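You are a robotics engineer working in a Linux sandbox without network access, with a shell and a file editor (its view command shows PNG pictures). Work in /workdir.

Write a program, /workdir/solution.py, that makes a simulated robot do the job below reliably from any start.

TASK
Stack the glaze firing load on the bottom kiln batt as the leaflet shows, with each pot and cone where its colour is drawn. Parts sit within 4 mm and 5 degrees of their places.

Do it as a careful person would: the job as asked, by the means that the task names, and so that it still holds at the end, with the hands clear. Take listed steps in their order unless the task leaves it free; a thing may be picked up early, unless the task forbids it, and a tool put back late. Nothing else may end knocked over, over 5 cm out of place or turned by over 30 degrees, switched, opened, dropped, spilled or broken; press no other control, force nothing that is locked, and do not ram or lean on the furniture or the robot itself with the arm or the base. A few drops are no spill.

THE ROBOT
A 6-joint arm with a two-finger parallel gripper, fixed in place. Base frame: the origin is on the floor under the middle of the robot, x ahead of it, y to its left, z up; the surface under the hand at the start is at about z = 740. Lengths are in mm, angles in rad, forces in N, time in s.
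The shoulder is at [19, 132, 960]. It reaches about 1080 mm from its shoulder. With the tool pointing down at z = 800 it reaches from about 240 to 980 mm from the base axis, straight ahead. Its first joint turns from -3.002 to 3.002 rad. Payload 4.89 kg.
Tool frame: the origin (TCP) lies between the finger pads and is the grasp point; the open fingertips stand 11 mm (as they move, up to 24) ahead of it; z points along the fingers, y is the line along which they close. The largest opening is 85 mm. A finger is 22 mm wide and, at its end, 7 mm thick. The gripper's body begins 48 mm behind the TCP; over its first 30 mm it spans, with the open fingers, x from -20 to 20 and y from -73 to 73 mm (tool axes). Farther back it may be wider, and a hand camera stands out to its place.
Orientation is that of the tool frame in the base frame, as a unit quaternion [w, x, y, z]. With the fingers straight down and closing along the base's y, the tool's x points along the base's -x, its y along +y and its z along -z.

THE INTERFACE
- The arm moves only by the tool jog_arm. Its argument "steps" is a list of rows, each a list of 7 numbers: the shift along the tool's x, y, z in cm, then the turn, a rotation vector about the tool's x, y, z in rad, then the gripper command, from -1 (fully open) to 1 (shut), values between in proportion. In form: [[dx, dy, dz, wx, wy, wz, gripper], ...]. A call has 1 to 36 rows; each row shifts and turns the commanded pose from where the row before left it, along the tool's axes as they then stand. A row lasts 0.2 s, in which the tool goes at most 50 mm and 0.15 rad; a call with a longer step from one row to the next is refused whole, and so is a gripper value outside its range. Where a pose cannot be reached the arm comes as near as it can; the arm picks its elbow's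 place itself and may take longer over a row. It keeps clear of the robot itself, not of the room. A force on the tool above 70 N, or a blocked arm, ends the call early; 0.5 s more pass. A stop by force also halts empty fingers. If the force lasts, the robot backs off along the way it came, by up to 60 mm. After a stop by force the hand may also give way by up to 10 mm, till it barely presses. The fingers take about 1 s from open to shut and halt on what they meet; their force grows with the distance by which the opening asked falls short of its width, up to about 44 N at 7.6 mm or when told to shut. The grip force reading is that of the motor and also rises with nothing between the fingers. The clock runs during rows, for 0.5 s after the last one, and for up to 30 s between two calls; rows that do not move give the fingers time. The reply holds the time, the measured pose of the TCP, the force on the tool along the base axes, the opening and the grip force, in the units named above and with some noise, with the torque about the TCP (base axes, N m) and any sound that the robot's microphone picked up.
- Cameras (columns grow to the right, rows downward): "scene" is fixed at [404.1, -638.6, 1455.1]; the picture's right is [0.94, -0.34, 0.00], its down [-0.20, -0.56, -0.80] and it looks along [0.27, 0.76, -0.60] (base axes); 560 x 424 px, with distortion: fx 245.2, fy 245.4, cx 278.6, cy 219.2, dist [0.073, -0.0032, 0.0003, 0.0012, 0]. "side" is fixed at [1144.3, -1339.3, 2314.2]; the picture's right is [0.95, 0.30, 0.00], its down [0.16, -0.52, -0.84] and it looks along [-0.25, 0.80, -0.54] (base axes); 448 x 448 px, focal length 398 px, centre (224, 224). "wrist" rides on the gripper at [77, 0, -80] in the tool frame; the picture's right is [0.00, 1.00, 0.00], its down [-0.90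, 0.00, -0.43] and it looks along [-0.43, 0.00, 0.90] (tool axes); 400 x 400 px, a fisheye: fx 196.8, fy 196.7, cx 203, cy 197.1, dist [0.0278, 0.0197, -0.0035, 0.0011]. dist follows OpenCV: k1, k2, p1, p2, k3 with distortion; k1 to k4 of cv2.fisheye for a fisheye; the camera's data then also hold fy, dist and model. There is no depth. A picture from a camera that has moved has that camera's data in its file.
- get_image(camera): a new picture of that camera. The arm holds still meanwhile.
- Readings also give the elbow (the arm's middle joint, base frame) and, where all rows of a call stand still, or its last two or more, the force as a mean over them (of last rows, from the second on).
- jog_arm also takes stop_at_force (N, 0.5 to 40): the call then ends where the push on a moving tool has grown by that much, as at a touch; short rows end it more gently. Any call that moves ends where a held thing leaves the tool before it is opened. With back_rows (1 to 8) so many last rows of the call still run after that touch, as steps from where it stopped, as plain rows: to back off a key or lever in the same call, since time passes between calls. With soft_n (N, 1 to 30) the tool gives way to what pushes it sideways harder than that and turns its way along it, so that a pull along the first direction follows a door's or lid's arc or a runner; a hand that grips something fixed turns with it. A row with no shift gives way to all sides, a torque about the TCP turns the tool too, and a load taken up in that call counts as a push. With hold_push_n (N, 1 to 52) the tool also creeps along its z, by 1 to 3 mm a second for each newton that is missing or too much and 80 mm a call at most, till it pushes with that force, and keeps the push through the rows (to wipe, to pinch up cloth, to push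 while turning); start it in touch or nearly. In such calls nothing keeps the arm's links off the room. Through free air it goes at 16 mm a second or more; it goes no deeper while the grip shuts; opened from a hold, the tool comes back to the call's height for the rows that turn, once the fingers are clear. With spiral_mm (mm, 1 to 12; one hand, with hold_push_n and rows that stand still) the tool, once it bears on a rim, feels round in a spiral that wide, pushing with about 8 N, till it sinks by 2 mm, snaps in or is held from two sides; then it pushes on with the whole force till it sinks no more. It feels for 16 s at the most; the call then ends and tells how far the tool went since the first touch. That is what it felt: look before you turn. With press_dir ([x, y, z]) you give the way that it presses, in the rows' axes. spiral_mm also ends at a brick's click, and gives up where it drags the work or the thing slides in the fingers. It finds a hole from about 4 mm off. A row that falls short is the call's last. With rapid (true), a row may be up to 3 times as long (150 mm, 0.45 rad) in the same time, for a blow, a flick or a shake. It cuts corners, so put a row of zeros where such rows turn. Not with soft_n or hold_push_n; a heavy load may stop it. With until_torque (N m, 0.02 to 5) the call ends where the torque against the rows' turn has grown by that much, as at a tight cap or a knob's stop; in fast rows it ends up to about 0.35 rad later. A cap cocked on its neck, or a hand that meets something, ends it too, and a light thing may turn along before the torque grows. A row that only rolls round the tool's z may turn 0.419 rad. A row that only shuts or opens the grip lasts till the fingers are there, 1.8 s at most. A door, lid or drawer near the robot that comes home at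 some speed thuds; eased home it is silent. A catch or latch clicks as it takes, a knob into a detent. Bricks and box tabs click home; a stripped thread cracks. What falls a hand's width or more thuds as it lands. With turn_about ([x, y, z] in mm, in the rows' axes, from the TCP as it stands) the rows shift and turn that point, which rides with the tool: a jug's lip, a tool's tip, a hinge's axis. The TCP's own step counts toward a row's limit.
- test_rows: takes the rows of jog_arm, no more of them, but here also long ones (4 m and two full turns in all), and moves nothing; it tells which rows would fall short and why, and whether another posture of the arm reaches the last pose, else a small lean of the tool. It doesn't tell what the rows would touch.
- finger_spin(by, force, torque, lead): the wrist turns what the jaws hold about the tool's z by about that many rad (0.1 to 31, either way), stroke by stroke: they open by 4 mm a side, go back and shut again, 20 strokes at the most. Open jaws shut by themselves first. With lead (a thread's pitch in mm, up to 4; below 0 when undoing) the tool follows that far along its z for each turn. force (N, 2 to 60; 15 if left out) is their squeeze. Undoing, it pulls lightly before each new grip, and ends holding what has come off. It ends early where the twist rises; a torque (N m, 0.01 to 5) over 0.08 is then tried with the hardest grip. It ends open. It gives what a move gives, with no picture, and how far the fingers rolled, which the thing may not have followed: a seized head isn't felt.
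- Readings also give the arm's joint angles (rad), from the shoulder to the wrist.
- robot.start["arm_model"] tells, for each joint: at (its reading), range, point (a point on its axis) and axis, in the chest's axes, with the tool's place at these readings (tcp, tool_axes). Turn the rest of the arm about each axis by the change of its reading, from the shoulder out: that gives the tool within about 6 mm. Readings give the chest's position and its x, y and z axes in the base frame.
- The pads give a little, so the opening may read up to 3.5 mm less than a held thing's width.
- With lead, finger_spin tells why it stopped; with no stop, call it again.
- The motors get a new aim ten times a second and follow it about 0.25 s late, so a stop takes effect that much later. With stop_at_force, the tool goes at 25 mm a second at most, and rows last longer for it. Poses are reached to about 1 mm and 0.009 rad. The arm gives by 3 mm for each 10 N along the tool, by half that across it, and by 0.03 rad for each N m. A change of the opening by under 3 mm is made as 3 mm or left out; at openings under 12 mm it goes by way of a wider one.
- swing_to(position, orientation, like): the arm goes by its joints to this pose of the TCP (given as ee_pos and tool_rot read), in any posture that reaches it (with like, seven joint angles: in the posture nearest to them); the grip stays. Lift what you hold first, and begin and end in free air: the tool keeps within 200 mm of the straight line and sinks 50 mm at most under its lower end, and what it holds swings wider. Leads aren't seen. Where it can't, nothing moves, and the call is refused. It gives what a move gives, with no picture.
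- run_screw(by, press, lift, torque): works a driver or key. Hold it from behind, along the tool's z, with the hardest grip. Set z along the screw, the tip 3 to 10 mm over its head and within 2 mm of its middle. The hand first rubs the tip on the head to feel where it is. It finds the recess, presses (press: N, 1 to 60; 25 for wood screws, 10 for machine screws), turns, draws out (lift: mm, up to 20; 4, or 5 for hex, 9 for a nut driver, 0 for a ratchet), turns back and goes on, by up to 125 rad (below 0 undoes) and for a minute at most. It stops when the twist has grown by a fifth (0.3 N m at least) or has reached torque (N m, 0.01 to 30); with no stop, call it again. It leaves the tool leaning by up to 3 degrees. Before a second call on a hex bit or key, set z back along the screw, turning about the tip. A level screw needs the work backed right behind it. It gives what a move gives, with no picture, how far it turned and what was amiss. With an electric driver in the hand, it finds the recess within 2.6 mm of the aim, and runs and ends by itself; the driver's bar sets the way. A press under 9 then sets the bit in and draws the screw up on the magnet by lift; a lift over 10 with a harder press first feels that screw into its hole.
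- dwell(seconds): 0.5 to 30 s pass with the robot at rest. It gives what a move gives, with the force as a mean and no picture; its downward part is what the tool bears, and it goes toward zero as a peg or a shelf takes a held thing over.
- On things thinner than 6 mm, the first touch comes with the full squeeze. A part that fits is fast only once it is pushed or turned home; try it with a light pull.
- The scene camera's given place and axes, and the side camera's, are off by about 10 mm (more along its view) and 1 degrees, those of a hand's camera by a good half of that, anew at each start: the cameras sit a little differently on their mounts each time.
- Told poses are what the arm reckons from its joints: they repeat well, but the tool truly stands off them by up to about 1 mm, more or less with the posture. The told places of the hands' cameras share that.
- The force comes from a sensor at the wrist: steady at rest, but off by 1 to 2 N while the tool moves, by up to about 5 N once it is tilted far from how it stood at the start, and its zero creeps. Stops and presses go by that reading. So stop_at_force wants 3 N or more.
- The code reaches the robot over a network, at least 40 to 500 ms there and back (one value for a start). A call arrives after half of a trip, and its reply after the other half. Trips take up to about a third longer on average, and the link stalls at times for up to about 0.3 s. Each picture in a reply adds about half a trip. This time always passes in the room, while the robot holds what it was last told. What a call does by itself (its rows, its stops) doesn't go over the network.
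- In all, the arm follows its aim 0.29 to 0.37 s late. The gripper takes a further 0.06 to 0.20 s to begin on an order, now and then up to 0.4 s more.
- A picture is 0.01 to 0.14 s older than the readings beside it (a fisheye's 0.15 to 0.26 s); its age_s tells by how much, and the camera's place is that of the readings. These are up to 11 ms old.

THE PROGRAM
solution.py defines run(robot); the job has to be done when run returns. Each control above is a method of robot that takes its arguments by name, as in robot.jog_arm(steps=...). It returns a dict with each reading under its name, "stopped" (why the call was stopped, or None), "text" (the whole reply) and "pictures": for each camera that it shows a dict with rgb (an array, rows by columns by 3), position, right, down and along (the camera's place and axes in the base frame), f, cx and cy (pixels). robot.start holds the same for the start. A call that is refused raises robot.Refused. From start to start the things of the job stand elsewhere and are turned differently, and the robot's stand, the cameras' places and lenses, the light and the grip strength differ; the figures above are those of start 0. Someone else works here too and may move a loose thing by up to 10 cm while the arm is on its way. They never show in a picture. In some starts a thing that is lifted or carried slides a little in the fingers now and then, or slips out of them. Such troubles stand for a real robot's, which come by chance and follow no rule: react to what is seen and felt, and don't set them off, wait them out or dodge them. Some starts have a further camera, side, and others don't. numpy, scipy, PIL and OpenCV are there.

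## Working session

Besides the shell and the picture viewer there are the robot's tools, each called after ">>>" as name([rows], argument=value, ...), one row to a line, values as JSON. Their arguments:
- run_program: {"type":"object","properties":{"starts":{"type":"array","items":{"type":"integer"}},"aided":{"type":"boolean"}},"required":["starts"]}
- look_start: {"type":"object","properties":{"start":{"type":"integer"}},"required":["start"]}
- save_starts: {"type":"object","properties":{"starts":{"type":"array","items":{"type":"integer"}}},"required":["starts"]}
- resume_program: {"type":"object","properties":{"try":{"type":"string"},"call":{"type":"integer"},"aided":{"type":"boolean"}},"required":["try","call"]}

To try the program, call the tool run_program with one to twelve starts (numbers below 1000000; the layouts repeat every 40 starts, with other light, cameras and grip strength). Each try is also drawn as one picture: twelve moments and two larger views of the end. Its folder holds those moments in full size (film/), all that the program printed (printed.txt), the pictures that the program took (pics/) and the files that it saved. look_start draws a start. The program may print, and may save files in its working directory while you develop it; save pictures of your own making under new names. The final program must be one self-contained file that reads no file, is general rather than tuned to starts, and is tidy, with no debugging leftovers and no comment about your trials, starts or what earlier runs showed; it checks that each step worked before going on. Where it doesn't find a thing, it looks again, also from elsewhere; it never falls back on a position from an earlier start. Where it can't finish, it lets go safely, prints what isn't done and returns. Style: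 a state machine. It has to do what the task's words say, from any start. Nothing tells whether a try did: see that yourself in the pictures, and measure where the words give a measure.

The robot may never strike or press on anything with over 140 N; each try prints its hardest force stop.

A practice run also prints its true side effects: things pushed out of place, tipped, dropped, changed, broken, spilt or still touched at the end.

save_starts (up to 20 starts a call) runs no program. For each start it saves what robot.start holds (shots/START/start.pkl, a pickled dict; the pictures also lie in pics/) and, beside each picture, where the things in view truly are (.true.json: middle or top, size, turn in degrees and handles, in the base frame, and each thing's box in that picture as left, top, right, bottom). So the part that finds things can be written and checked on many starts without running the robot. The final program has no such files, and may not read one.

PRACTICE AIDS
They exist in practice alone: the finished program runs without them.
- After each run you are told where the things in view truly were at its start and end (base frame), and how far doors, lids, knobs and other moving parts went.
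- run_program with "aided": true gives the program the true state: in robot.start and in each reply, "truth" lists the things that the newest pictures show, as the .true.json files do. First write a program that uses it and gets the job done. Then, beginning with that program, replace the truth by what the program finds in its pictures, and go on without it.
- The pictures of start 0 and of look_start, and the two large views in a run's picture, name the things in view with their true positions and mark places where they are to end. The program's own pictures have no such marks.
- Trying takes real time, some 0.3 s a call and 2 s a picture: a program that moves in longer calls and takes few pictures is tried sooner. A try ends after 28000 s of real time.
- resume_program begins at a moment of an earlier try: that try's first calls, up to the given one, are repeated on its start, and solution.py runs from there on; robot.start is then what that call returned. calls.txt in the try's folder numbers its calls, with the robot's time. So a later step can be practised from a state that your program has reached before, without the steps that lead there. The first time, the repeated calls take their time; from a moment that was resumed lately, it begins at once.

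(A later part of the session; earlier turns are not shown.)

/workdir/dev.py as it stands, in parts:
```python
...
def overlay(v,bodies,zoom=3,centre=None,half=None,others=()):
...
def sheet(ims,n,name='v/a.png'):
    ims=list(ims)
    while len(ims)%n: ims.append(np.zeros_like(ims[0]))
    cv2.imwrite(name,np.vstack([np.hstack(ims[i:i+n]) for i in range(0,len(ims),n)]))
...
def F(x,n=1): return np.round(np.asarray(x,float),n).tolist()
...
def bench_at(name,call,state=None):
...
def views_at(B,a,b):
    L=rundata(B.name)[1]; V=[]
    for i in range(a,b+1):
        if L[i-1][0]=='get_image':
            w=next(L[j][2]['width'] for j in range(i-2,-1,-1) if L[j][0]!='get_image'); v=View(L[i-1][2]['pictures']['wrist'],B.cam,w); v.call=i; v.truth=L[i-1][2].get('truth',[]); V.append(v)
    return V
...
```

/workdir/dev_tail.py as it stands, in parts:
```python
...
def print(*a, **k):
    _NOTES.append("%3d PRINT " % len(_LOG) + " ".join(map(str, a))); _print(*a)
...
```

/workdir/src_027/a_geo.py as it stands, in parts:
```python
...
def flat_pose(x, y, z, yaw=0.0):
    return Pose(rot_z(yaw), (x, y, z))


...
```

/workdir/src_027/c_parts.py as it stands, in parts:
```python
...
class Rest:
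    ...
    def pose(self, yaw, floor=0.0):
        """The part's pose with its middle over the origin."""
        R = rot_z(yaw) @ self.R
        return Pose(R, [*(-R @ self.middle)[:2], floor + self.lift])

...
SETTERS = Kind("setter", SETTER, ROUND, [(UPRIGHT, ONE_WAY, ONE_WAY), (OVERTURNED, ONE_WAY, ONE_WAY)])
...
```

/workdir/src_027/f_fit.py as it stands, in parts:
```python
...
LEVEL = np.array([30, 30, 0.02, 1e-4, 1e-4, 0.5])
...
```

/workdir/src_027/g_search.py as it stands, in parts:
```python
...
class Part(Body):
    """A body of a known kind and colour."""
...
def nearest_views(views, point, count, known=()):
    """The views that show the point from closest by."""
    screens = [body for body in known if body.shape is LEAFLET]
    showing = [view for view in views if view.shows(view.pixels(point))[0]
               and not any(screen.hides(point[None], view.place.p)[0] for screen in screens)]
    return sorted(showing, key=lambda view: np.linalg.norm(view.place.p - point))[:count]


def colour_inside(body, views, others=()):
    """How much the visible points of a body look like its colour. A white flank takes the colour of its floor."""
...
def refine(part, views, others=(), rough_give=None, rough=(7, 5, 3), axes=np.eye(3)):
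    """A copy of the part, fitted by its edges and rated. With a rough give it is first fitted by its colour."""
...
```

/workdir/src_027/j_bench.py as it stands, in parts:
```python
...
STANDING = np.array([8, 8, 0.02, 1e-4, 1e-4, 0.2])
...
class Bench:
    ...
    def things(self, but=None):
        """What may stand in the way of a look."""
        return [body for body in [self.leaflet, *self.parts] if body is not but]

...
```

```bash
cd /workdir; cat src/j_bench.py
```

```text
from i_arm import *
# ---------------------------------------------------------------- what is known of the bench

KIT = ([(BATTS, "white", 1), (SHELVES, "white", 1)] + [(POTS, colour, 1) for colour in POT_COLOURS]
       + [(HOLDERS, "terracotta", 1), (SETTERS, "white", 3), (PROPS, "white", 3)]
       + [(CONES, colour, 1) for colour in ("red", "white", "grey")])
SHELF_STEP, DONE, GIVEN_UP = 5, 9, -1
STANDING = np.array([8, 8, 0.02, 1e-4, 1e-4, 0.2])
STEADY = np.array([1.0, 1.0, 0.02, 1e-4, 1e-4, 0.006])
UNTURNED = np.array([8, 8, 0.02, 1e-4, 1e-4, 0.008])
NEARLY = np.array([8, 8, 0.5, 0.02, 0.02, 0.2])
HOLDER_SHIFT, CLOSE_SHIFT, MOST_SHIFT, TURN_PER_SHIFT = 1.0, 2.0, 3.3, np.radians(1.3)


class Place:
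    """Where a part of the load belongs, on the base that bears it; it sinks so far into or over that."""

    def __init__(self, step, kind, colour, base, spot, height, sinks=0.0):
        self.step, self.kind, self.colour, self.base = step, kind, colour, base
        self.offset, self.sinks = flat_pose(*spot, height), sinks
        self.part, self.seat, self.tries = None, None, 0

    def __str__(self):
        spot = self.offset.p[:2].tolist()
        return f"step {self.step}: {self.colour} {self.kind.name} at {spot} on the {self.base.name}"

    @property
    def tolerance(self):
        """How far off its part may be seen; the more often it was set, the more is put down to the seeing."""
        return min((HOLDER_SHIFT if self.kind is HOLDERS else CLOSE_SHIFT) + 0.4 * self.tries, MOST_SHIFT)

    def takes(self, part):
        return part.kind is self.kind and part.colour == self.colour

    def rests_on(self, other):
        return self.base is other.kind or (self.kind is POTS and other.kind is SETTERS and self.base is BATTS
                                           and np.allclose(self.offset.p[:2], other.offset.p[:2]))


def places_for(pots, cones):
    """The leaflet's steps, given the colours that it shows."""
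    return ([Place(2, SETTERS, "white", BATTS, spot, BATT_THICK) for spot in SETTER_SPOTS]
            + [Place(3, POTS, colour, BATTS, spot, BATT_THICK + SETTER_FLOOR, 6)
               for colour, spot in zip(pots, SETTER_SPOTS)]
            + [Place(4, PROPS, "white", BATTS, spot, BATT_THICK, 9) for spot in STUD_SPOTS]
            + [Place(SHELF_STEP, SHELVES, "white", BATTS, (0, 0), BATT_THICK + PROP_HEIGHT, 7.5)]
            + [Place(6, POTS, colour, SHELVES, spot, SHELF_THICK) for colour, spot in zip(pots[3:], SHELF_POT_SPOTS)]
            + [Place(7, HOLDERS, "terracotta", SHELVES, HOLDER_SPOT, SHELF_THICK)]
            + [Place(8, CONES, colour, HOLDERS, spot, HOLDER_FLOOR, 12) for colour, spot in zip(cones, CONE_SPOTS)])


def stood_at(kind, pose, goal):
    """The pose at the goal that a part of this kind gets to with the least turning."""
    upright = Pose(rot(unit(np.cross(pose.R[:, 2], goal.R[:, 2])) * angle_between(pose.R[:, 2], goal.R[:, 2])) @ pose.R)
    turn = (goal.inv() @ upright).yaw
    return goal @ flat_pose(0, 0, 0, turn if kind.period == ROUND else turn - wrap(turn, kind.period))


def sits_at(part, goal, tolerance):
    """Whether a part and its hollows are at their goal. Holes, studs and spigots place it better than it is seen."""
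    proper, spots = stood_at(part.kind, part.pose, goal), [(0, 0, 0), *HOLLOWS.get(part.shape, (None, []))[1]]
    shift = np.linalg.norm(part.pose.to_world(spots) - proper.to_world(spots), axis=1).max()
    shift /= 2.25 if part.kind in (CONES, PROPS, SHELVES) else 1
    return max(shift, apart(part.pose, proper)[1] / TURN_PER_SHIFT) < tolerance


def stands_near(part, goal):
    """Whether a part can be slid to its goal. Props would lean and jam, by themselves or under the shelf."""
    shift, turn = apart(part.pose, stood_at(part.kind, part.pose, goal))
    slides = part.give is STANDING and part.kind not in (PROPS, SHELVES)
    return slides and abs(part.pose.p[2] - goal.p[2]) < 2 and shift < 15 and turn < 0.3


def standing_give(part):
    return STANDING if part.give is STANDING else NEARLY


class Bench:
    """The things found so far, and the places of the load."""

    def __init__(self, plates, leaflet):
        self.parts, self.leaflet, self.boards, self.fixtures, self.places = list(plates), leaflet, [], [], []
        self.area, self.empty_spots = flat_pose(*leaflet.pose.p[:2], 0, leaflet.pose.yaw), []
        self.fence = Body(FENCE, self.area.shifted(TABLE_Z * UP))

    # ---- what is where

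    def only(self, kind):
        for part in self.parts:
            if part.kind is kind:
                return part
        raise Trouble(f"the {kind.name} is lost from sight")

    def plates(self):
        return [part for part in self.parts if part.kind in (BATTS, SHELVES)]

    def things(self, but=None):
        """What may stand in the way of a look."""
        return [body for body in [self.leaflet, *self.parts] if body is not but]

    def obstacles(self, but=None):
        return [*self.things(but), *self.boards, *self.fixtures, self.fence]

    def within(self, point):
        """Whether a point lies on this job's stretch of the bench."""
        x, y, _ = self.area.to_local(point)
        return abs(x) < 620 and -560 < y < 280 and LEAST_REACH < reach_of(point) < MOST_REACH

    def place_of(self, part):
        return next((place for place in self.places if place.part is part), None)

    def loose(self):
        return [part for part in self.parts if part.kind is not BATTS and not part.held and not self.place_of(part)]

    def shelved(self):
        return any(place.part for place in self.places if place.kind is SHELVES)

    def open_places(self):
        """The empty places of the first step that isn't done."""
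        empty = [place for place in self.places if not place.part]
        return [place for place in empty if place.step == empty[0].step]

    def lacking(self):
        counts = [(kind, colour, count - sum(part.kind is kind and part.colour == colour for part in self.parts))
                  for kind, colour, count in KIT]
        return [entry for entry in counts if entry[2] > 0]

    def goal(self, place):
        """Where a place lies. The shelf goes by where the props stand; its load makes up most of the shelf's error."""
        base = self.only(place.base)
        props = [other.seat.p - other.offset.p for other in self.places if other.kind is PROPS and other.part]
        if place.kind is SHELVES and props:
            return base.pose @ place.offset.shifted(np.mean(props, axis=0) * LEVEL_PART)
        below = self.place_of(base) if place.base is SHELVES else None
        if below:
            error = (below.offset @ place.offset).p - (below.seat @ place.offset).p
            return base.pose @ place.offset.shifted(0.8 * error * LEVEL_PART)
        return base.pose @ place.offset

    def floors(self, point, margin):
        """The heights that a loose part within a margin of a point may stand at."""
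        plates = [plate for plate in self.plates() if plate.beside(point) < margin]
        covered = any(slab.beside(point) < -margin for slab in plates + self.boards)
        boarded = len(self.boards) < 2 or any(board.beside(point) < margin for board in self.boards)
        return [TABLE_Z] * (not covered) + [BOARD_Z] * boarded + [plate.top for plate in plates]

    def blockers(self, part, goal):
        """The loose parts that lie on a part or take up the room at its goal."""
        others = [(other, other.pose.to_world(other.shape.skin)) for other in self.loose()
                  if other is not part and not (rides_on(other, part) and stands_near(part, goal))]
        column = [Body(part.shape, goal.shifted(rise * UP)) for rise in (30, 0, -25, -50)]
        return [other for other, skin in others
                if (other.bottom > part.bottom + 2 and part.gap(skin).min() < 1.5)
                or any(body.gap(skin).min() < 2 for body in column)]

    # ---- keeping the record

    def fill(self, place, part):
        goal = self.goal(place)
        part.pose = part.pose @ flat_pose(0, 0, 0, goal.yaw - stood_at(part.kind, part.pose, goal).yaw)
        place.part, place.seat = part, self.only(place.base).pose.inv() @ part.pose

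    def vacate(self, place):
        """The place's part, and all that it bears, count as loose again."""
        place.part = None
        for other in self.places:
            if other.part and other.rests_on(place):
                self.vacate(other)

    def shift(self, part, pose):
        """Note a part's new pose; what it bears goes along."""
        for other in self.loose():
            if rides_on(other, part):
                other.pose = pose @ part.pose.inv() @ other.pose
        part.pose = pose
        for place in self.places:
            if place.part and place.base is part.kind:
                self.shift(place.part, pose @ place.seat)

    def forget(self, part):
        """The part's whereabouts are no longer known."""
        for place in self.places:
            if place.part is part or (place.part and place.base is part.kind):
                self.vacate(place)
        self.parts.remove(part)

    def add_rack(self):
        """The rack shows by the row of cones that it holds."""
        feet = np.array([part.pose.p for part in self.loose() if part.kind is CONES and part.pose.tilt < 0.2])
        if len(feet) == 3:
            _, spreads, directions = np.linalg.svd(feet[:, :2] - feet[:, :2].mean(0))
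            if spreads[1] < 5:
                yaw = np.arctan2(*directions[0, ::-1])
                self.fixtures.append(Body(RACK, flat_pose(*feet.mean(0)[:2], BOARD_Z, yaw)))

    # ---- bringing the record up to date with new views

    def track(self, base, views):
        """Fit a part that bears others anew. Returns whether it is still about where it was."""
        seen = settle(base.copy(give=STANDING if base.kind is HOLDERS else STEADY), views, self.things(base))
        note("track", base.kind.name, base.pose.inv() @ seen.pose, seen.support, seen.seen)  #dev
        if seen.seen > (40 if base.kind is HOLDERS else 120) and seen.support > 0.33:
            self.shift(base, seen.pose)
        return seen.seen <= 40 or seen.support > 0.33

    def review(self, views):
        """Fit the top plate and its load anew; what is off its place counts as loose. Returns whether all showed."""
        plain, shelved = True, self.shelved()
        plate = self.only(SHELVES if shelved else BATTS)
        if not self.track(plate, views):
            self.forget(plate)
            return False
        for place in self.places:
            if place.part and not (shelved and place.step <= SHELF_STEP):
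                part, goal = place.part, self.goal(place)
                seen = settle(part.copy(give=STANDING), views, self.things(part))
                note("review", place, goal.inv() @ seen.pose, seen.support, seen.seen)  #dev
                tolerance = max(place.tolerance, CLOSE_SHIFT) + 0.3
                if seen.seen > 60 and seen.support > 0.28 and sits_at(seen, goal, tolerance):
                    self.shift(part, seen.pose)
                    self.fill(place, part)
                elif seen.seen > 60:
                    self.shift(part, seen.pose if seen.support > SURE else part.pose)
                    self.vacate(place)
                    plain &= seen.support > SURE
        return plain

    def recheck(self, views, point, radius):
        """Fit the loose parts round a point anew. Those that don't show plainly are forgotten and returned."""
        doubtful = []
        for part in self.loose():
            near, others = nearest_views(views, part.centre, 4, self.things()), self.things(part)
            if near and np.linalg.norm((part.centre - point)[:2]) < radius:
                seen, unmoved = polish(part.copy(give=LOOSE), near, others), refine(part, near, others)
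                note("recheck", part.colour, part.kind.name, seen.pose, seen.score, seen.seen, unmoved.score)  #dev
                if part.give is STANDING and unmoved.score > max(0.7 * seen.score, 1.3 * self.needed(part)):
                    self.shift(part, unmoved.pose)
                elif seen.seen > 50:
                    self.forget(part)
                    seen.views, seen.lead = near, 1.7 if part.give is STANDING else 1.0
                    sure = self.best_of([seen], 1) if seen.score > SURE else []
                    self.parts += sure
                    doubtful += [] if sure else [seen]
        return doubtful

    def grounded(self, part):
        """A found part, slid along the line of sight onto its floor should that fit. None if it rests on nothing."""
        part.pose = right_way_round(part, part.views, self.things())
        resting = part.bottom < BOARD_Z + 6 or min(Room(self.obstacles()).gaps(part)) < 6
        options = [part.copy()] if resting and part.bottom > TABLE_Z - 6 else []
        sight = sum(unit(view.place.p - part.centre) for view in part.views)
        for rest, floor in product(part.kind.rests, self.floors(part.centre, 15) + self.seats(part)):
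            pose = rest.like(part.pose, floor)
            rise = pose.to_world(part.shape.middle)[2] - part.centre[2]
            if abs(pose.tilt - part.pose.tilt) < 0.25 and abs(rise) < 9:
                start = part.copy(pose.shifted(rise / sight[2] * sight * LEVEL_PART), STANDING)
                options.append(refine(start, part.views, self.things()))
        doubt = 0.7 if part.kind is CONES else 0.85
        return max(options, key=lambda one: one.score * (1 if one.give is STANDING else doubt), default=None)

    def seats(self, part):
        """The heights of the seats for this sort of part that lie close to it."""
        bases = {other.kind for other in self.parts}
        goals = [self.goal(place).p for place in self.places if place.kind is part.kind and place.base in bases]
        on_battens = [SHELF_REST_Z] * (part.kind is SHELVES)
        return [goal[2] for goal in goals if np.linalg.norm((goal - part.pose.p)[:2]) < 5] + on_battens

    def needed(self, part):
        """The score by which a part counts as found; it is higher near a spot where one was sought in vain."""
        return FOUND * 1.5 ** sum(np.linalg.norm(part.centre - spot) < 100 for spot in self.empty_spots)

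    def best_of(self, candidates, count):
        """The surest candidates that rest on something and have their space to themselves."""
        chosen = []
        for part in sorted(candidates, key=lambda one: -one.rank):
            needed = self.needed(part)
            if len(chosen) < count and part.score > needed and part.seen > 50 and self.within(part.centre) and not any(
                    overlap(part, other) for other in self.things() + chosen):
                part = self.grounded(part)
                if part and part.score > 0.85 * needed:
                    chosen.append(part)
                    note("found", part.colour, part.kind.name, part.pose, part.score, part.seen, part.give is STANDING)  #dev
        return chosen

    def search(self, volume, kind, colour, count, doubtful):
        """Up to count parts of a kind and colour: by their colour and, for small white ones, by their outline."""
        known, floors = self.things(), self.floors(volume.frame.p, volume.xs[-1]) + [SHELF_REST_Z] * (kind is SHELVES)
        guesses = volume.guesses(kind, colour, known, floors, count + 2)
        candidates = fit_guesses(guesses, kind, colour, volume.views, known)
        candidates += [part for part in doubtful if part.kind is kind and part.colour == colour]
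        found = self.best_of(candidates, count)
        unsure = sum(part.score > 0.9 * SURE for part in found) < count
        if unsure and colour == "white" and kind not in (BATTS, SHELVES):
            tiles = [Pose(tile.R, [*tile.p[:2], floor])
                     for tile in volume.tiles(colour, [body for body in known if body not in self.plates()])
                     for floor in self.floors(tile.p, TILE / 2)]
            guesses = outline_guesses(volume.views, tiles, kind, known, count + 4)
            candidates += fit_guesses(guesses, kind, colour, volume.views, known)
            note("outline", kind.name, len(tiles), *[(round(s, 2), p[0]) for s, p in guesses[:4]])  #dev
            found = self.best_of(candidates, count)
        note("candidates", colour, kind.name, *[(p.pose, p.support, p.match) for p in candidates if p.score > 0.18])  #dev
        return found

    def scan(self, views, frame, size):
        """Check the loose parts on a stretch of the bench, and search it for those that are lacking."""
        doubtful = self.recheck(views, frame.p, max(size) / 2)
        heights = np.arange(TABLE_Z + 5.5, max(self.floors(frame.p, max(size) / 2)) + 63, 9)
        volume = Volume(views, frame, size, 4, heights)
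        for kind, colour, count in self.lacking():
            cones, found = [part for part in self.loose() if part.kind is CONES], []
            if kind is CONES and cones and max(size) > 600:
                around = Volume(views, flat_pose(*cones[0].centre[:2], 0), (280, 280), 4, heights)
                found = self.search(around, kind, colour, count, doubtful)
            self.parts += found or self.search(volume, kind, colour, count, doubtful)

    # ---- room to put a part aside

    def free_spots(self, part):
        """Level spots on the boards or beside them with room for a part and the hand, the best first."""
        room, spots = Room(self.things(part) + self.fixtures), []
        for x, y in product(range(-480, 481, 20), range(-380, -59, 20)):
            point = self.area.to_world((x, y, 0))
            edge = min((board.beside(point) for board in self.boards), default=np.inf)
            point[2] = BOARD_Z if edge < 0 else TABLE_Z
            clearance, reach = room.tree.query(point + 15 * UP)[0], reach_of(point)
            ours = edge < (100 if x < 330 else 0) and not any(plate.beside(point) < 0 for plate in self.plates())
            if ours and part.shape.radius < min(abs(edge), clearance - 12) and 550 < reach < 880:
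                spots.append((abs(reach - 720) / 5 - min(clearance, 110.0) + 30 * (edge > 0), point))
        chosen = []
        for _, point in sorted(spots, key=cost_of):
            if all(np.linalg.norm(point - other) > 70 for other in chosen):
                chosen.append(point)
        return chosen[:3]

    def resting_poses(self, part):
        """Ways to put a part aside: upright, or lying with its top towards the robot; the shelf on its battens."""
        if part.kind is SHELVES:
            return [self.fixtures[0].pose @ flat_pose(0, 0, 0, turn) for turn in BOTH_WAYS]
        upright, lying = [], []
        for point in self.free_spots(part):
            out = azimuth_of(point)
            upright += [flat_pose(*point, out + turn) for turn in np.arange(0, part.kind.period + 0.01, 0.53)]
            if part.kind in (POTS, PROPS, CONES, HOLDERS) and part.pose.tilt > 0.7:
                rest = part.kind.rests[1]
                for turn in (0.0, 0.9, -0.9):
                    lying.append(rest.pose(out + np.pi + turn - np.arctan2(rest.R[1, 2], rest.R[0, 2])).shifted(point))
        return upright + lying
```

```bash
cd /workdir; cat src/g_search.py
```

```text
from f_fit import *
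# ---------------------------------------------------------------- searching for parts

LOOSE = np.array([15, 15, 5, 0.15, 0.15, 0.4])
PLATE = np.array([30, 30, 2, 1e-4, 1e-4, 0.5])
FIRM, SLID = np.array([1.2, 0.5, 0.15, 0.01, 0.01, 0.02]), np.array([2.5, 0.5, 2.5, 0.02, 0.1, 0.03])
SWINGS = np.radians([0, 8, -8, 17, -17, 28, -28])
SLIDES = [(0, down) for down in range(-4, 25, 4)] + [(ahead, down) for ahead in (-12, -6, 6, 12) for down in (0, 7)]
SHELF_REST_Z = BOARD_Z + 20.0
FOUND, SURE = 0.26, 0.45
TILE = 72.0


class Part(Body):
    """A body of a known kind and colour."""

    def __init__(self, kind, colour, pose, give=LOOSE):
        super().__init__(kind.shape, pose, give, colour)
        self.kind, self.held, self.views, self.lead = kind, False, [], 1.0

    @property
    def sunk(self):
        """A standing cone's foot is out of sight in its hole."""
        return 12.0 if self.kind is CONES and self.pose.tilt < 0.5 and not self.held else -np.inf

    @property
    def score(self):
        return self.support * self.match

    @property
    def rank(self):
        """The score, with a lead for parts that stand as they should, and for those that stood there before."""
        return self.score * self.lead * (1.0 if self.pose.tilt < 0.7 else 0.7)

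    def copy(self, pose=None, give=None):
        twin = copy.copy(self)
        twin.pose, twin.give, twin.views = pose or self.pose, self.give if give is None else give, []
        return twin


def unhidden(view, colour, known):
    """1 where the picture can tell about this colour: not on the hand, the leaflet or things of that colour."""
    screens = [body for body in known if body.colour == colour or body.shape is LEAFLET]
    key = tuple(body.pose for body in screens)
    if view.maps.get("screens") != key:
        view.maps["screens"], view.maps["unhidden"] = key, view.clear * (1 - view.covered(screens))
    return view.maps["unhidden"]


class Volume:
    """A grid of points over a level frame, which tells where all views agree on a colour."""

    def __init__(self, views, frame, size, step, heights):
        self.views, self.frame, self.step, self.heights = views, frame, step, np.asarray(heights, float)
        self.xs, self.ys = (np.arange(-half, half + 1, step) for half in np.array(size) / 2)
        x, y = np.meshgrid(self.xs, self.ys)
        plan = frame.to_world(np.dstack([x, y, np.full(x.shape, -frame.p[2])]))
        self.pixels = [np.vstack([view.pixels(plan + z * UP).round().astype(np.int16) for z in heights])
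                       for view in views]
        distances = [np.linalg.norm(plan + np.mean(heights) * UP - view.place.p, axis=2) for view in views]
        self.weights = [(400 / distance).astype(np.float32) ** 2 for distance in distances]

    def agreement(self, colour, known=()):
        votes, voters, layout = 0.0, 0.25, (len(self.heights), len(self.ys), len(self.xs))
        for view, pixels, weight in zip(self.views, self.pixels, self.weights):
            say = weight * sample(unhidden(view, colour, known), pixels).reshape(layout)
            votes, voters = votes + say * view.likeness(colour, pixels).reshape(layout), voters + say
        return votes / voters

    def tiles(self, colour, known):
        """The middles of the square tiles in which some of the colour shows."""
        patches = cv2.blur(self.agreement(colour, known).max(0), (4, 4)) > 0.6
        rows, columns = np.nonzero(patches)
        cells = np.unique(np.column_stack([self.xs[columns], self.ys[rows]]) // TILE, axis=0)
        return [self.frame @ flat_pose(*(cell + 0.5) * TILE, 0) for cell in cells]

    def lookup(self, agreement, points):
        """The agreement at points of the room."""
        x, y, _ = np.moveaxis(self.frame.to_local(points), -1, 0)
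        level = np.interp(points[..., 2], self.heights, np.arange(len(self.heights)))
        return ndimage.map_coordinates(agreement, [level, (y - self.ys[0]) / self.step, (x - self.xs[0]) / self.step],
                                       order=1)

    def response(self, agreement, shape, pose):
        """For each place, how much better the colour is agreed on inside the shape than around it."""
        half = int(shape.radius / self.step) + 3
        x, y = np.meshgrid(*[self.step * np.arange(-half, half + 1)] * 2)
        heights = pose.to_world(shape.corners)[:, 2]
        inside = count = 0.0
        for level, z in zip(agreement, self.heights):
            if heights.min() < z < heights.max():
                gap = shape.gap(pose.to_local(np.dstack([x, y, np.full(x.shape, z)])))
                core = (gap < 0).astype(np.float32)
                rim = cv2.dilate(core, np.ones((7, 7))) - cv2.dilate(core, np.ones((3, 3)))
                if core.any():
                    kernel = core - rim * core.sum() / rim.sum()
                    inside += cv2.filter2D(level, -1, kernel, borderType=cv2.BORDER_CONSTANT)
                    count += core.sum()
        return inside / count if count else np.zeros_like(agreement[0])

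    def guesses(self, kind, colour, known, floors, count):
        """Likely poses for parts of a kind, as (strength, pose), the likeliest first."""
        agreement, found = self.agreement(colour, known), []
        for rest in kind.rests:
            poses = [rest.pose(yaw, floor) for floor in floors for yaw in rest.headings]
            responses = np.array([self.response(agreement, kind.shape, pose) for pose in poses])
            best = responses.max(0)
            for _ in range(count):
                row, column = np.unravel_index(best.argmax(), best.shape)
                if best[row, column] < 0.15:
                    break
                spot = self.frame @ flat_pose(self.xs[column], self.ys[row], -self.frame.p[2])
                pose = poses[responses[:, row, column].argmax()]
                variants = [spot @ flat_pose(0, 0, 0, turn) @ pose for turn in rest.turns]
                found.append((float(best[row, column]), variants))
                cv2.circle(best, (int(column), int(row)), int(max(22.0, 0.6 * kind.shape.radius) / self.step), 0, -1)
        return sorted(found, key=lambda guess: -guess[0])


def nearest_views(views, point, count, known=()):
    """The views that show the point from closest by."""
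    screens = [body for body in known if body.shape is LEAFLET]
    showing = [view for view in views if view.shows(view.pixels(point))[0]
               and not any(screen.hides(point[None], view.place.p)[0] for screen in screens)]
    return sorted(showing, key=lambda view: np.linalg.norm(view.place.p - point))[:count]


def colour_inside(body, views, others=()):
    """How much the visible points of a body look like its colour. A white flank takes the colour of its floor."""
    points, inside = body.shape.roof(body.pose.R[2]) if body.colour == "white" else body.shape.inner, []
    points = body.pose.to_world(points[points[:, 2] > body.sunk])
    for view in views:
        pixels = view.pixels(points)
        keep = view.shows(pixels)
        for other in in_the_way(others, body, view.place.p):
            keep &= ~other.hides(points, view.place.p)
        inside.extend(view.likeness(body.colour, pixels[None])[0][keep])
    return inside


def colour_match(body, views, others=()):
    """How much of the body has its colour, less how much of its surroundings has."""
    inside, outside = colour_inside(body, views, others), []
    for view in views:
        _, pixels, normals, kinds = visible_contour(body, view, in_the_way(others, body, view.place.p))
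        around = (pixels + 3.5 * normals)[None, kinds == OUTLINE]
        if around.size:
            usable = sample(unhidden(view, body.colour, others), around) > 0
            outside.extend(view.likeness(body.colour, around)[usable])
    return float(np.mean(inside) - sum(outside) / (len(outside) + 20)) if len(inside) > 10 else 0.0


def refine(part, views, others=(), rough_give=None, rough=(7, 5, 3), axes=np.eye(3)):
    """A copy of the part, fitted by its edges and rated. With a rough give it is first fitted by its colour."""
    fitted = part.copy(give=rough_give)
    if rough_give is not None:
        fit([fitted], views, rough, by_colour=True, others=others, axes=axes)
    fitted.give = part.give
    fit([fitted], views, (3.5, 2.5, 1.5, 1.5), others=others, axes=axes)
    fitted.match = colour_match(fitted, views, others)
    return fitted


def settle(part, views, others=()):
    """The best of several fits that begin a few millimetres round the part's pose; near ones are preferred."""
    tries = [refine(part, views, others), refine(part, views, others, part.give, (5, 3))]
    tries += [refine(part.copy(part.pose.shifted(shift)), views, others) for shift in ring(3.0, 0, count=5)]
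    return max(tries, key=lambda one: one.support * np.exp(-(np.linalg.norm(one.centre - part.centre) / 12) ** 2))


def polish(part, views, others=()):
    """The best of several fits for a part that may also be tilted."""
    tries = [refine(part, views, others, give) for give in (None, LEVEL, LOOSE)]
    start = max(tries[:2], key=lambda one: one.score)
    for lean in 0.25 * np.array([(1, 0, 0), (-1, 0, 0), (0, 1, 0), (0, -1, 0)]):
        tries.append(refine(part.copy(start.pose.turned(lean, start.centre)), views, others))
    return max(tries, key=lambda one: one.score)


def right_way_round(part, views, others):
    """The part's pose; a lying prop's is turned end for end if its white spigot shows at the other end."""

    def spigot_shows(pose):
        spigot, stem = (Body(shape, pose, colour="white") for shape in (SPIGOT, STEM))
        return np.subtract(colour_inside(spigot, views, [stem, *others]), 0.6).sum()

    if part.kind is not PROPS or abs(part.pose.R[2, 2]) > 0.7:
        return part.pose
    return max(part.pose, part.pose @ Pose(rot(OVERTURNED), PROP_HEIGHT * UP), key=spigot_shows)


def find_in_hand(part, view, holds, others):
    """The held part as the view shows it: in one of the holds that it had, unless it has plainly slid or swung."""
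    tool = view.tool
    pads, across = tool.to_world((0, 0, fingertip(view.opening) - 9)), tool.R[:, 1]

    def fitted(pose, give, reaches):
        one = part.copy(pose, give)
        fit([one], [view], reaches, others=others, axes=tool.R)
        return one

    def coloured(one):
        return np.mean(colour_inside(one, [view], others) or 0.0)

    def gain(one):
        """How many more edge points it explains, less a toll for the slide and the swing."""
        slide = (one.pose.to_world(firm.pose.to_local(pads)) - pads) / [4, 4, 12]
        toll = 4 + 0.05 * one.seen + slide @ slide + (apart(one.pose, firm.pose)[1] / 0.25) ** 2
        return one.support * one.seen - firm.support * max(firm.seen, one.seen) - toll if one.support > 0.35 else -1

    last = part.copy(tool @ holds[-1], FIRM)
    shown, unscreened = (len(visible_contour(last, view, screens)[0]) for screens in (others, ()))
    if shown < 0.7 * unscreened:
        return last
    fits = [(fitted(tool @ hold, FIRM, reaches), (tool @ hold).to_world(part.shape.middle))
            for hold in holds for reaches in ((3, 2, 1.5, 1.5), (1.5, 1.5), (0.8,))]
    firm = max(fits, key=lambda pair: pair[0].support - 0.03 * np.linalg.norm(pair[0].centre - pair[1]) ** 2)[0]
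    tries = [fitted(last.pose.turned(swing * across, pads).shifted(ahead * np.cross(across, UP) - down * UP),
                    SLID, (5, 3, 2, 1.5, 1.5)) for swing in SWINGS for ahead, down in SLIDES]
    slid = [one for one in tries if gain(one) > 0 and coloured(one) > coloured(firm) - 0.15]
    return max(slid, key=gain, default=firm)


def rides_on(body, base):
    """Whether a body stands in a hollow of another."""
    shape, seats = HOLLOWS.get(base.shape, (None, None))
    return (body.shape is shape and body.pose.tilt < 0.3
            and np.linalg.norm(base.pose.to_world(seats) - body.pose.p, axis=1).min() < 7)


def overlap(a, b):
    """Whether two bodies claim much of the same space."""
    if np.linalg.norm(a.centre - b.centre) > a.shape.radius + b.shape.radius or rides_on(a, b) or rides_on(b, a):
        return False
    return max((one.gap(other.pose.to_world(other.shape.inner)) < 0).mean() for one, other in ((a, b), (b, a))) > 0.15


def outline_guesses(views, tiles, kind, known, count):
    """Likely poses by edges alone, for a part that doesn't stand out in colour. The tiles lie on their floors."""
    steps = np.arange(1.5 - TILE / 2, TILE / 2, 3.0)
    shifts = np.array([(x, y, 0) for x in steps for y in steps])
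    grains, found = {}, []
    for view in views:
        explained = view.covered([body for body in known if body.shape not in (BATT, SHELF)], 3)
        for plate in (body for body in known if body.shape in (BATT, SHELF)):
            for column, row in visible_contour(plate, view)[1]:
                cv2.circle(explained, (round(column), round(row)), 3, 1, -1)
        grains[view] = view.grain * (view.clear * (1 - explained))[..., None]
    for tile in tiles:
        near = nearest_views(views, tile.p + 20 * UP, 4, known)
        for rest in kind.rests:
            for yaw in rest.headings:
                body, scores = Body(kind.shape, tile @ rest.pose(yaw)), np.zeros(len(shifts))
                for view in near:
                    points, _, normals, _ = (a[::3] for a in visible_contour(body, view))
                    if len(points):
                        pixels = view.pixels(body.pose.to_world(points) + (shifts @ tile.R.T)[:, None])
                        x, y = normals.T
                        scores += (sample(grains[view], pixels) * np.c_[x * x - y * y, 2 * x * y]).sum(2).mean(1)
                spot = tile @ Pose(p=shifts[scores.argmax()])
                found.append((scores.max() / (len(near) + 1), [spot @ rest.pose(yaw + turn) for turn in rest.turns]))
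    chosen = []
    for strength, poses in sorted(found, key=lambda guess: -guess[0])[:40]:
        if all(np.linalg.norm(poses[0].p - other[0].p) > 14 for _, other in chosen):
            chosen.append((strength, poses))
    return chosen[:count]


def fit_guesses(guesses, kind, colour, views, known):
    """A fitted and rated part for each guess that is worth it."""
    parts = []
    for strength, poses in guesses:
        if strength > 0.4 * guesses[0][0]:
            tries = [Part(kind, colour, pose) for pose in poses]
            near = nearest_views(views, tries[0].centre, 5, known)
            fits = [refine(one, near, known, give) for one in tries for give in (LEVEL, None)]
            best = max(fits, key=lambda one: one.score)
            if best.score > 0.2 and not any(overlap(best, other) and best.rank < 0.5 * other.rank for other in parts):
                best = max(best, polish(best, near, known), key=lambda one: one.score)
            best.views = near
            parts.append(best)
    return parts


def find_plates(views, camera):
    """The batt and the shelf, or None. They also calibrate the camera."""
    volume = Volume(views, flat_pose(500, 100, 0), (1200, 2000), 8, [TABLE_Z + 6, SHELF_REST_Z + 4])
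    pairs = [(strength + other_strength, batt[0], shelf[0])
             for strength, batt in volume.guesses(BATTS, "white", [], [TABLE_Z], 3)
             for other_strength, shelf in volume.guesses(SHELVES, "white", [], [SHELF_REST_Z], 3)
             if np.linalg.norm(batt[0].p - shelf[0].p) > 140]
    for _, batt, shelf in sorted(pairs, key=lambda pair: -pair[0]):
        plates = [Part(BATTS, "white", batt, LEVEL), Part(SHELVES, "white", shelf, PLATE)]
        fit(plates, views, (10, 8, 6), by_colour=True, camera=camera)
        fit(plates, views, (5, 4, 3, 2), camera=camera)
        for shifts in (ring(10.0, 0, count=6), []):
            for plate in plates:
                reseat(plate, views, shifts)
            fit(plates, views, (4, 3, 2, 1.5, 1.5), camera=camera)
        if min(plate.support for plate in plates) > 0.38:
            return plates
        camera.correct(np.zeros(6))
    return None


def reseat(plate, views, shifts=()):
    """Put a plate where it fits best: either way round, and from its own or a shifted start."""
    tries = [plate.copy(plate.pose.shifted(shift) @ flat_pose(0, 0, 0, turn))
             for shift in [0.0, *shifts] for turn in BOTH_WAYS]
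    for one in tries:
        fit([one], views, (4, 3, 2, 1.5) if len(shifts) else (2, 1.5))
    plate.pose = max(tries, key=lambda one: one.support).pose


def colour_cast(plates, views):
    """How the light tints what is white."""
    colours = [np.zeros((0, 3))]
    for plate in plates:
        for view in nearest_views(views, plate.centre, 5):
            pixels = view.pixels(plate.pose.to_world(plate.shape.roof(UP)))
            colours.append(sample(view.smooth, pixels[None])[0][view.shows(pixels)])
    colours = np.vstack(colours)
    colours = colours[colours.max(1) < 250]
    return np.median(tints(colours), 1) - PLATE_TINT if len(colours) > 60 else np.zeros(2)


def find_leaflet(views, plates):
    """The leaflet that faces the batt, or None."""
    batt = plates[0].pose
    volume = Volume(views, flat_pose(*batt.p[:2], 0), (1400, 1400), 10, np.arange(745, 1040, 20))
    agreement = volume.agreement("white", plates)
    across, up = np.linspace(-195, 195, 5), np.linspace(15, 290, 5)
    page = [(x, y, 0) for x in across for y in up]
    beside = ([(x, y, 0) for x in (-226, 226) for y in up] + [(x, 320, 0) for x in across]
              + [(x, -8, 14) for x in np.repeat(across, 2)])
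    weights = np.repeat([1 / len(page), -1 / len(beside)], [len(page), len(beside)])
    slope = Pose(rot((LEAFLET_SLOPE, 0, 0)), (0, 0, TABLE_Z + 3.5))
    offsets = np.array([(x, y, 0) for x in range(-360, 361, 15) for y in range(75, 480, 15)], float)
    guesses = []
    for yaw in np.radians(np.arange(0, 360, 5)):
        facing = flat_pose(*batt.p[:2], 0, yaw)
        scores = volume.lookup(agreement, facing.to_world(offsets[:, None] + slope.to_world(page + beside))) @ weights
        guesses.append((scores.max(), facing @ slope.shifted(offsets[scores.argmax()])))
    leaflets = [Body(LEAFLET, pose, LEVEL, "white") for _, pose in sorted(guesses, key=lambda guess: -guess[0])[:3]]
    for leaflet in leaflets:
        fit([leaflet], views, (14, 10, 7, 5, 3), by_colour=True)
        fit([leaflet], views, (4, 3, 2, 1.5))
    best = max(leaflets, key=lambda leaflet: leaflet.support)
    return best if best.support > 0.25 else None


def find_boards(views, frame, size, known):
    """The wooden boards that the parts are laid out on."""
    boards = []
    for _, (pose,) in Volume(views, frame, size, 6, [BOARD_Z - 1]).guesses(BOARDS, "board", [], [TABLE_Z], 3):
        board = Body(BOARD, pose, LEVEL, "board")
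        fit([board], views, (12, 8, 5), by_colour=True, others=known)
        fit([board], views, (4, 3, 2), others=known)
        if board.support > 0.3 and not any(overlap(board, other) for other in boards):
            boards.append(board)
    return boards


# ---------------------------------------------------------------- reading the leaflet

POT_COLOURS = ["blue", "yellow", "teal", "pink", "green"]

# Where the page shows the pots on the setters (step 3), and the pots and cones of the finished load.
DRAWN_LOWER_POTS = [(34.5, 238.5), (47.2, 223.0), (73.0, 233.0)]
DRAWN_UPPER_POTS = [(-120.5, 78.5), (-75.5, 70.5)]
DRAWN_CONES = [(-117.5, 61.0), (-104.8, 59.5), (-93.1, 58.5)]


def drawn_colours(view, leaflet, spots, half_width):
    """The colour that a view shows at each spot of the page."""
    patch = np.array([(x, y, 0) for x in np.linspace(-half_width, half_width, 5) for y in np.linspace(-3, 3, 7)])
    pixels = view.pixels(leaflet.pose.to_world(np.array([(*spot, 0) for spot in spots])[:, None] + patch))
    if not sample(view.clear, pixels).all():
        return None
    return np.median(sample(view.rgb, pixels), axis=1)


def name_pots(colours, cast):
    """The names of the five pots' colours, or None if they aren't plain."""
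    drawn = np.column_stack(tints(colours)) - cast - NEUTRAL
    known = np.array([COLOURS[name][:2] for name in POT_COLOURS]) - NEUTRAL
    agreement = unit(drawn) @ unit(known).T
    best = agreement.argmax(1)
    plain = len(set(best)) == 5 and agreement.max(1).min() > 0.8 and np.linalg.norm(drawn, axis=1).min() > 0.12
    return [POT_COLOURS[index] for index in best] if plain else None


def name_cones(colours):
    """The names of the three cones' colours, or None if they aren't plain."""
    redness, brightness = tints(colours)[0], colours.mean(1)
    *others, red = np.argsort(redness)
    grey, white = sorted(others, key=lambda index: brightness[index])
    if redness[red] - redness[others].max() < 0.15 or brightness[white] < 1.25 * brightness[grey]:
        return None
    return [{red: "red", white: "white", grey: "grey"}[index] for index in range(3)]
```

```bash
cd /workdir; export OMP_NUM_THREADS=1 OPENBLAS_NUM_THREADS=1; cat > t_2235.py <<'E'
from dev import *
B=bench_at('028_start2235',72,'CHOOSE'); V=views_at(B,1,46); W=views_at(B,73,92)
P=Part(SETTERS,'white',flat_pose(953,-192,749),STANDING); ims=[]
for vs in (V,W):
    near=nearest_views(vs,P.centre,5,B.things())
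    for give in (None,LEVEL):
        f=refine(P,near,B.things(),give); print(F(f.pose.p),f.support,f.match,f.seen,[F(np.mean(colour_inside(f,[v],B.things()) or 0),2) for v in near])
    for v in near:
        ims.append(cv2.resize(overlay(v,[],4,P.centre,40),(300,300)))
sheet(ims,5)
E
python t_2235.py; cat src/d_view.py
```

```text
[952.5, -192.0, 749.0] 0.28913663404078604 0.3828575611114502 424 [0.37, 0.49, 0.38, 0.4, 0.35]
[952.5, -192.0, 749.0] 0.294846345961212 0.38916683197021484 423 [0.36, 0.49, 0.4, 0.39, 0.38]
[951.7, -191.6, 749.0] 0.2714479618712715 0.3380880355834961 215 [0.34, 0.41, 0.4]
[947.3, -192.5, 749.0] 0.3154128293665036 0.3049149513244629 223 [0.29, 0.39, 0.37]
from c_parts import *
# ---------------------------------------------------------------- colours
# log(red / green), log(blue / green), their spread along and across the hue, log brightness, its spread

COLOURS = {
    "white": (0.02, -0.08, 0.060, 0.025, -0.10, 0.25),
    "clay": (0.11, -0.15, 0.045, 0.025, 0.03, 0.16),
    "grey": (0.03, -0.05, 0.070, 0.035, -1.00, 0.25),
    "terracotta": (0.45, -0.26, 0.080, 0.050, -0.32, 0.28),
    "red": (0.65, -0.16, 0.090, 0.055, -0.50, 0.28),
    "blue": (-0.26, 0.39, 0.090, 0.035, -0.75, 0.30),
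    "yellow": (0.18, -0.88, 0.200, 0.070, -0.38, 0.30),
    "teal": (-0.65, -0.05, 0.170, 0.070, -0.80, 0.35),
    "pink": (0.45, 0.10, 0.100, 0.060, -0.43, 0.33),
    "green": (-0.32, -0.58, 0.130, 0.080, -0.85, 0.40),
    "board": (0.145, -0.26, 0.040, 0.028, -0.05, 0.16),
    "dark wood": (0.24, -0.28, 0.100, 0.035, -0.80, 0.35),
    "table": (-0.16, 0.15, 0.060, 0.030, -0.15, 0.25),
}
NEUTRAL, PLATE_TINT = np.array([-0.03, 0.0]), np.array([0.02, -0.095])


def tints(rgb):
    logs = np.log(rgb + 6.0)
    return logs[..., 0] - logs[..., 1], logs[..., 2] - logs[..., 1]


def classify(rgb, exposure, cast):
    """For each colour, how likely it is (0 to 255) that each pixel shows it."""
    red, blue = tints(rgb)
    brightness = np.log((rgb.max(-1) + 1) / exposure)
    clipped = (rgb[..., 0] > 250) & (rgb[..., 1] < 250)
    odds = {}
    for name, (mean_red, mean_blue, lengthwise, crosswise, level, spread) in COLOURS.items():
        cos, sin = unit(np.array([mean_red, mean_blue]) - NEUTRAL).tolist()
        a, b = red - float(mean_red + cast[0]), blue - float(mean_blue + cast[1])
        a = np.where(clipped & (a < 0), 0.3 * a, a)
        miss = (((a * cos + b * sin) / lengthwise) ** 2 + ((b * cos - a * sin) / crosswise) ** 2
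                + ((brightness - level) / spread) ** 2)
        odds[name] = (1 + miss / 6) ** -4.5 / (lengthwise * crosswise * spread)
    total = sum(odds.values()) + 1.0
    odds["white"] += odds.pop("clay")
    return {name: (255 * value / total + 0.5).astype(np.uint8) for name, value in odds.items()}


# ---------------------------------------------------------------- the hand and its camera


def fingertip(opening):
    """How far the fingertips stand ahead of the TCP."""
    return -33.0 + np.sqrt(57.5 ** 2 - (opening / 2 - 5.7) ** 2)


def hand_pieces(opening):
    """The gripper as convex pieces in the tool frame."""
    tip, face = fingertip(opening), opening / 2
    right = [box(-11, 11, face, face + 8, tip - 38, tip),
             np.vstack([box(-11, 11, face + 2, face + 8, tip - 57, tip - 16),
                        box(-14, 14, face + 8, face + 31, tip - 57, tip - 44)]),
             np.vstack([box(-20, 20, face + 1, face + 14, tip - 51, tip - 38), box(-20, 20, 6, 20, -84, -70)]),
             np.vstack([box(-14, 14, face + 18, face + 31, tip - 57, tip - 45),
                        box(-14, 14, 30, 50 + 0.22 * opening, -95, -66)])]
    palm = np.vstack([box(-20, 20, -22, 22, -52, -50), turned((40, -68), (42, -95), count=12)])
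    return right + [piece * [1, -1, 1] for piece in right] + [palm]


def rotation_of(quaternion):
    w, x, y, z = quaternion
    return Rotation.from_quat([x, y, z, w]).as_matrix()


def told_place(picture):
    axes = np.column_stack([picture["right"], picture["down"], picture["along"]])
    u, _, vt = np.linalg.svd(axes)
    return Pose(u @ vt, picture["position"])


class Camera:
    """The wrist camera: its fisheye lens, its told mount and how far that is off."""

    def __init__(self, picture, tool):
        self.focal = np.array([picture["f"], picture["fy"]], float)
        self.centre = np.array([picture["cx"], picture["cy"]], float)
        self.lens = np.array([*picture["dist"][::-1], 1.0])
        self.told_mount, self.readings = tool.inv() @ told_place(picture), 0
        self.calibrated, self.cast = False, np.zeros(2)
        self.correct(np.zeros(6))

    def correct(self, error):
        self.error, self.correction = error, Pose().nudged(error)
        self.mount = self.told_mount @ self.correction

    def note(self, picture, tool):
        """Average the told mount over the pictures, against the noise of the readings."""
        self.readings += 1
        self.told_mount = between(self.told_mount, tool.inv() @ told_place(picture), 1 / self.readings)
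        self.correct(self.error)

    def project(self, points):
        r = np.hypot(points[..., 0], points[..., 1]) + 1e-9
        theta = np.minimum(np.arctan2(r, points[..., 2]), 1.6)
        scale = theta * np.polyval(self.lens, theta * theta) / r
        return points[..., :2] * scale[..., None] * self.focal + self.centre


def sample(image, pixels, method=cv2.INTER_LINEAR):
    """The image's values at pixel positions given as a 2-D array of (column, row)."""
    if pixels.dtype == np.int16:
        return cv2.remap(image, pixels, None, cv2.INTER_NEAREST, borderMode=cv2.BORDER_CONSTANT)
    return cv2.remap(image, pixels.astype(np.float32), None, method, borderMode=cv2.BORDER_CONSTANT)


class View:
    """One wrist picture, with the place it was taken from."""

    def __init__(self, picture, camera, opening):
        self.camera, self.opening = camera, opening
        self.told = told_place(picture)
        self.rgb = np.ascontiguousarray(picture["rgb"], np.uint8)
        self.smooth = cv2.GaussianBlur(self.rgb.astype(np.float32), (0, 0), 0.6)
        self.forget()

    def forget(self):
        """Drop what was worked out under an earlier calibration."""
        self.maps = {}

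    @property
    def place(self):
        return self.told @ self.camera.correction

    @property
    def tool(self):
        return self.told @ self.camera.told_mount.inv()

    def pixels(self, points):
        return self.camera.project(self.place.to_local(points))

    @property
    def clear(self):
        """1 where the picture shows the room, 0 on the hand and outside the lens's circle."""
        if "clear" not in self.maps:
            blind = np.zeros(self.rgb.shape[:2], np.uint8)
            for piece in hand_pieces(self.opening):
                outline = self.camera.project(self.camera.mount.to_local(piece))
                cv2.fillConvexPoly(blind, cv2.convexHull(outline.round().astype(np.int32)), 1)
            margin = 5 if self.camera.calibrated else 25
            blind = cv2.dilate(blind, np.ones((margin, margin), np.uint8))
            rows, columns = np.indices(blind.shape)
            radius = np.hypot(columns - self.camera.centre[0], rows - self.camera.centre[1])
            blind[(radius > 0.5 * blind.shape[0]) & (self.smooth.max(2) < 12)] = 1
            blind[[0, -1], :] = blind[:, [0, -1]] = 1
            self.maps["clear"] = 1 - cv2.dilate(blind, np.ones((3, 3), np.uint8))
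        return self.maps["clear"]

    def shows(self, pixels):
        return sample(self.clear, np.atleast_2d(pixels)[None])[0] > 0

    def likeness(self, colour, pixels):
        """From 0 to 1, how much the picture looks like the colour at the pixels."""
        if "colours" not in self.maps:
            exposure = float(np.percentile(self.smooth.max(2)[self.clear > 0], 80))
            self.maps["colours"] = classify(self.smooth, max(exposure, 120.0), self.camera.cast)
        return sample(self.maps["colours"][colour], pixels) / np.float32(255)

    @property
    def grain(self):
        """For each pixel, the cosine and sine of twice the edge's direction, scaled by how clear the edge is."""
        if "grain" not in self.maps:
            x, y = (cv2.Sobel(self.smooth, cv2.CV_32F, *order, scale=1 / 8) for order in ((1, 0), (0, 1)))
            xx, xy, yy = (x * x).sum(2), (x * y).sum(2), (y * y).sum(2)
            self.maps["grain"] = cv2.GaussianBlur(np.dstack([xx - yy, 2 * xy]) / (xx + yy + 36)[..., None], (0, 0), 0.7)
        return self.maps["grain"]

    def covered(self, bodies, margin=5):
        """1 on and near the bodies' images."""
        mask = np.zeros(self.rgb.shape[:2], np.uint8)
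        for body in bodies:
            outline = self.pixels(body.pose.to_world(np.vstack([body.shape.corners, body.shape.points])))
            cv2.fillConvexPoly(mask, cv2.convexHull(outline.round().astype(np.int32)), 1)
        return cv2.dilate(mask, np.ones((margin, margin), np.uint8))
```

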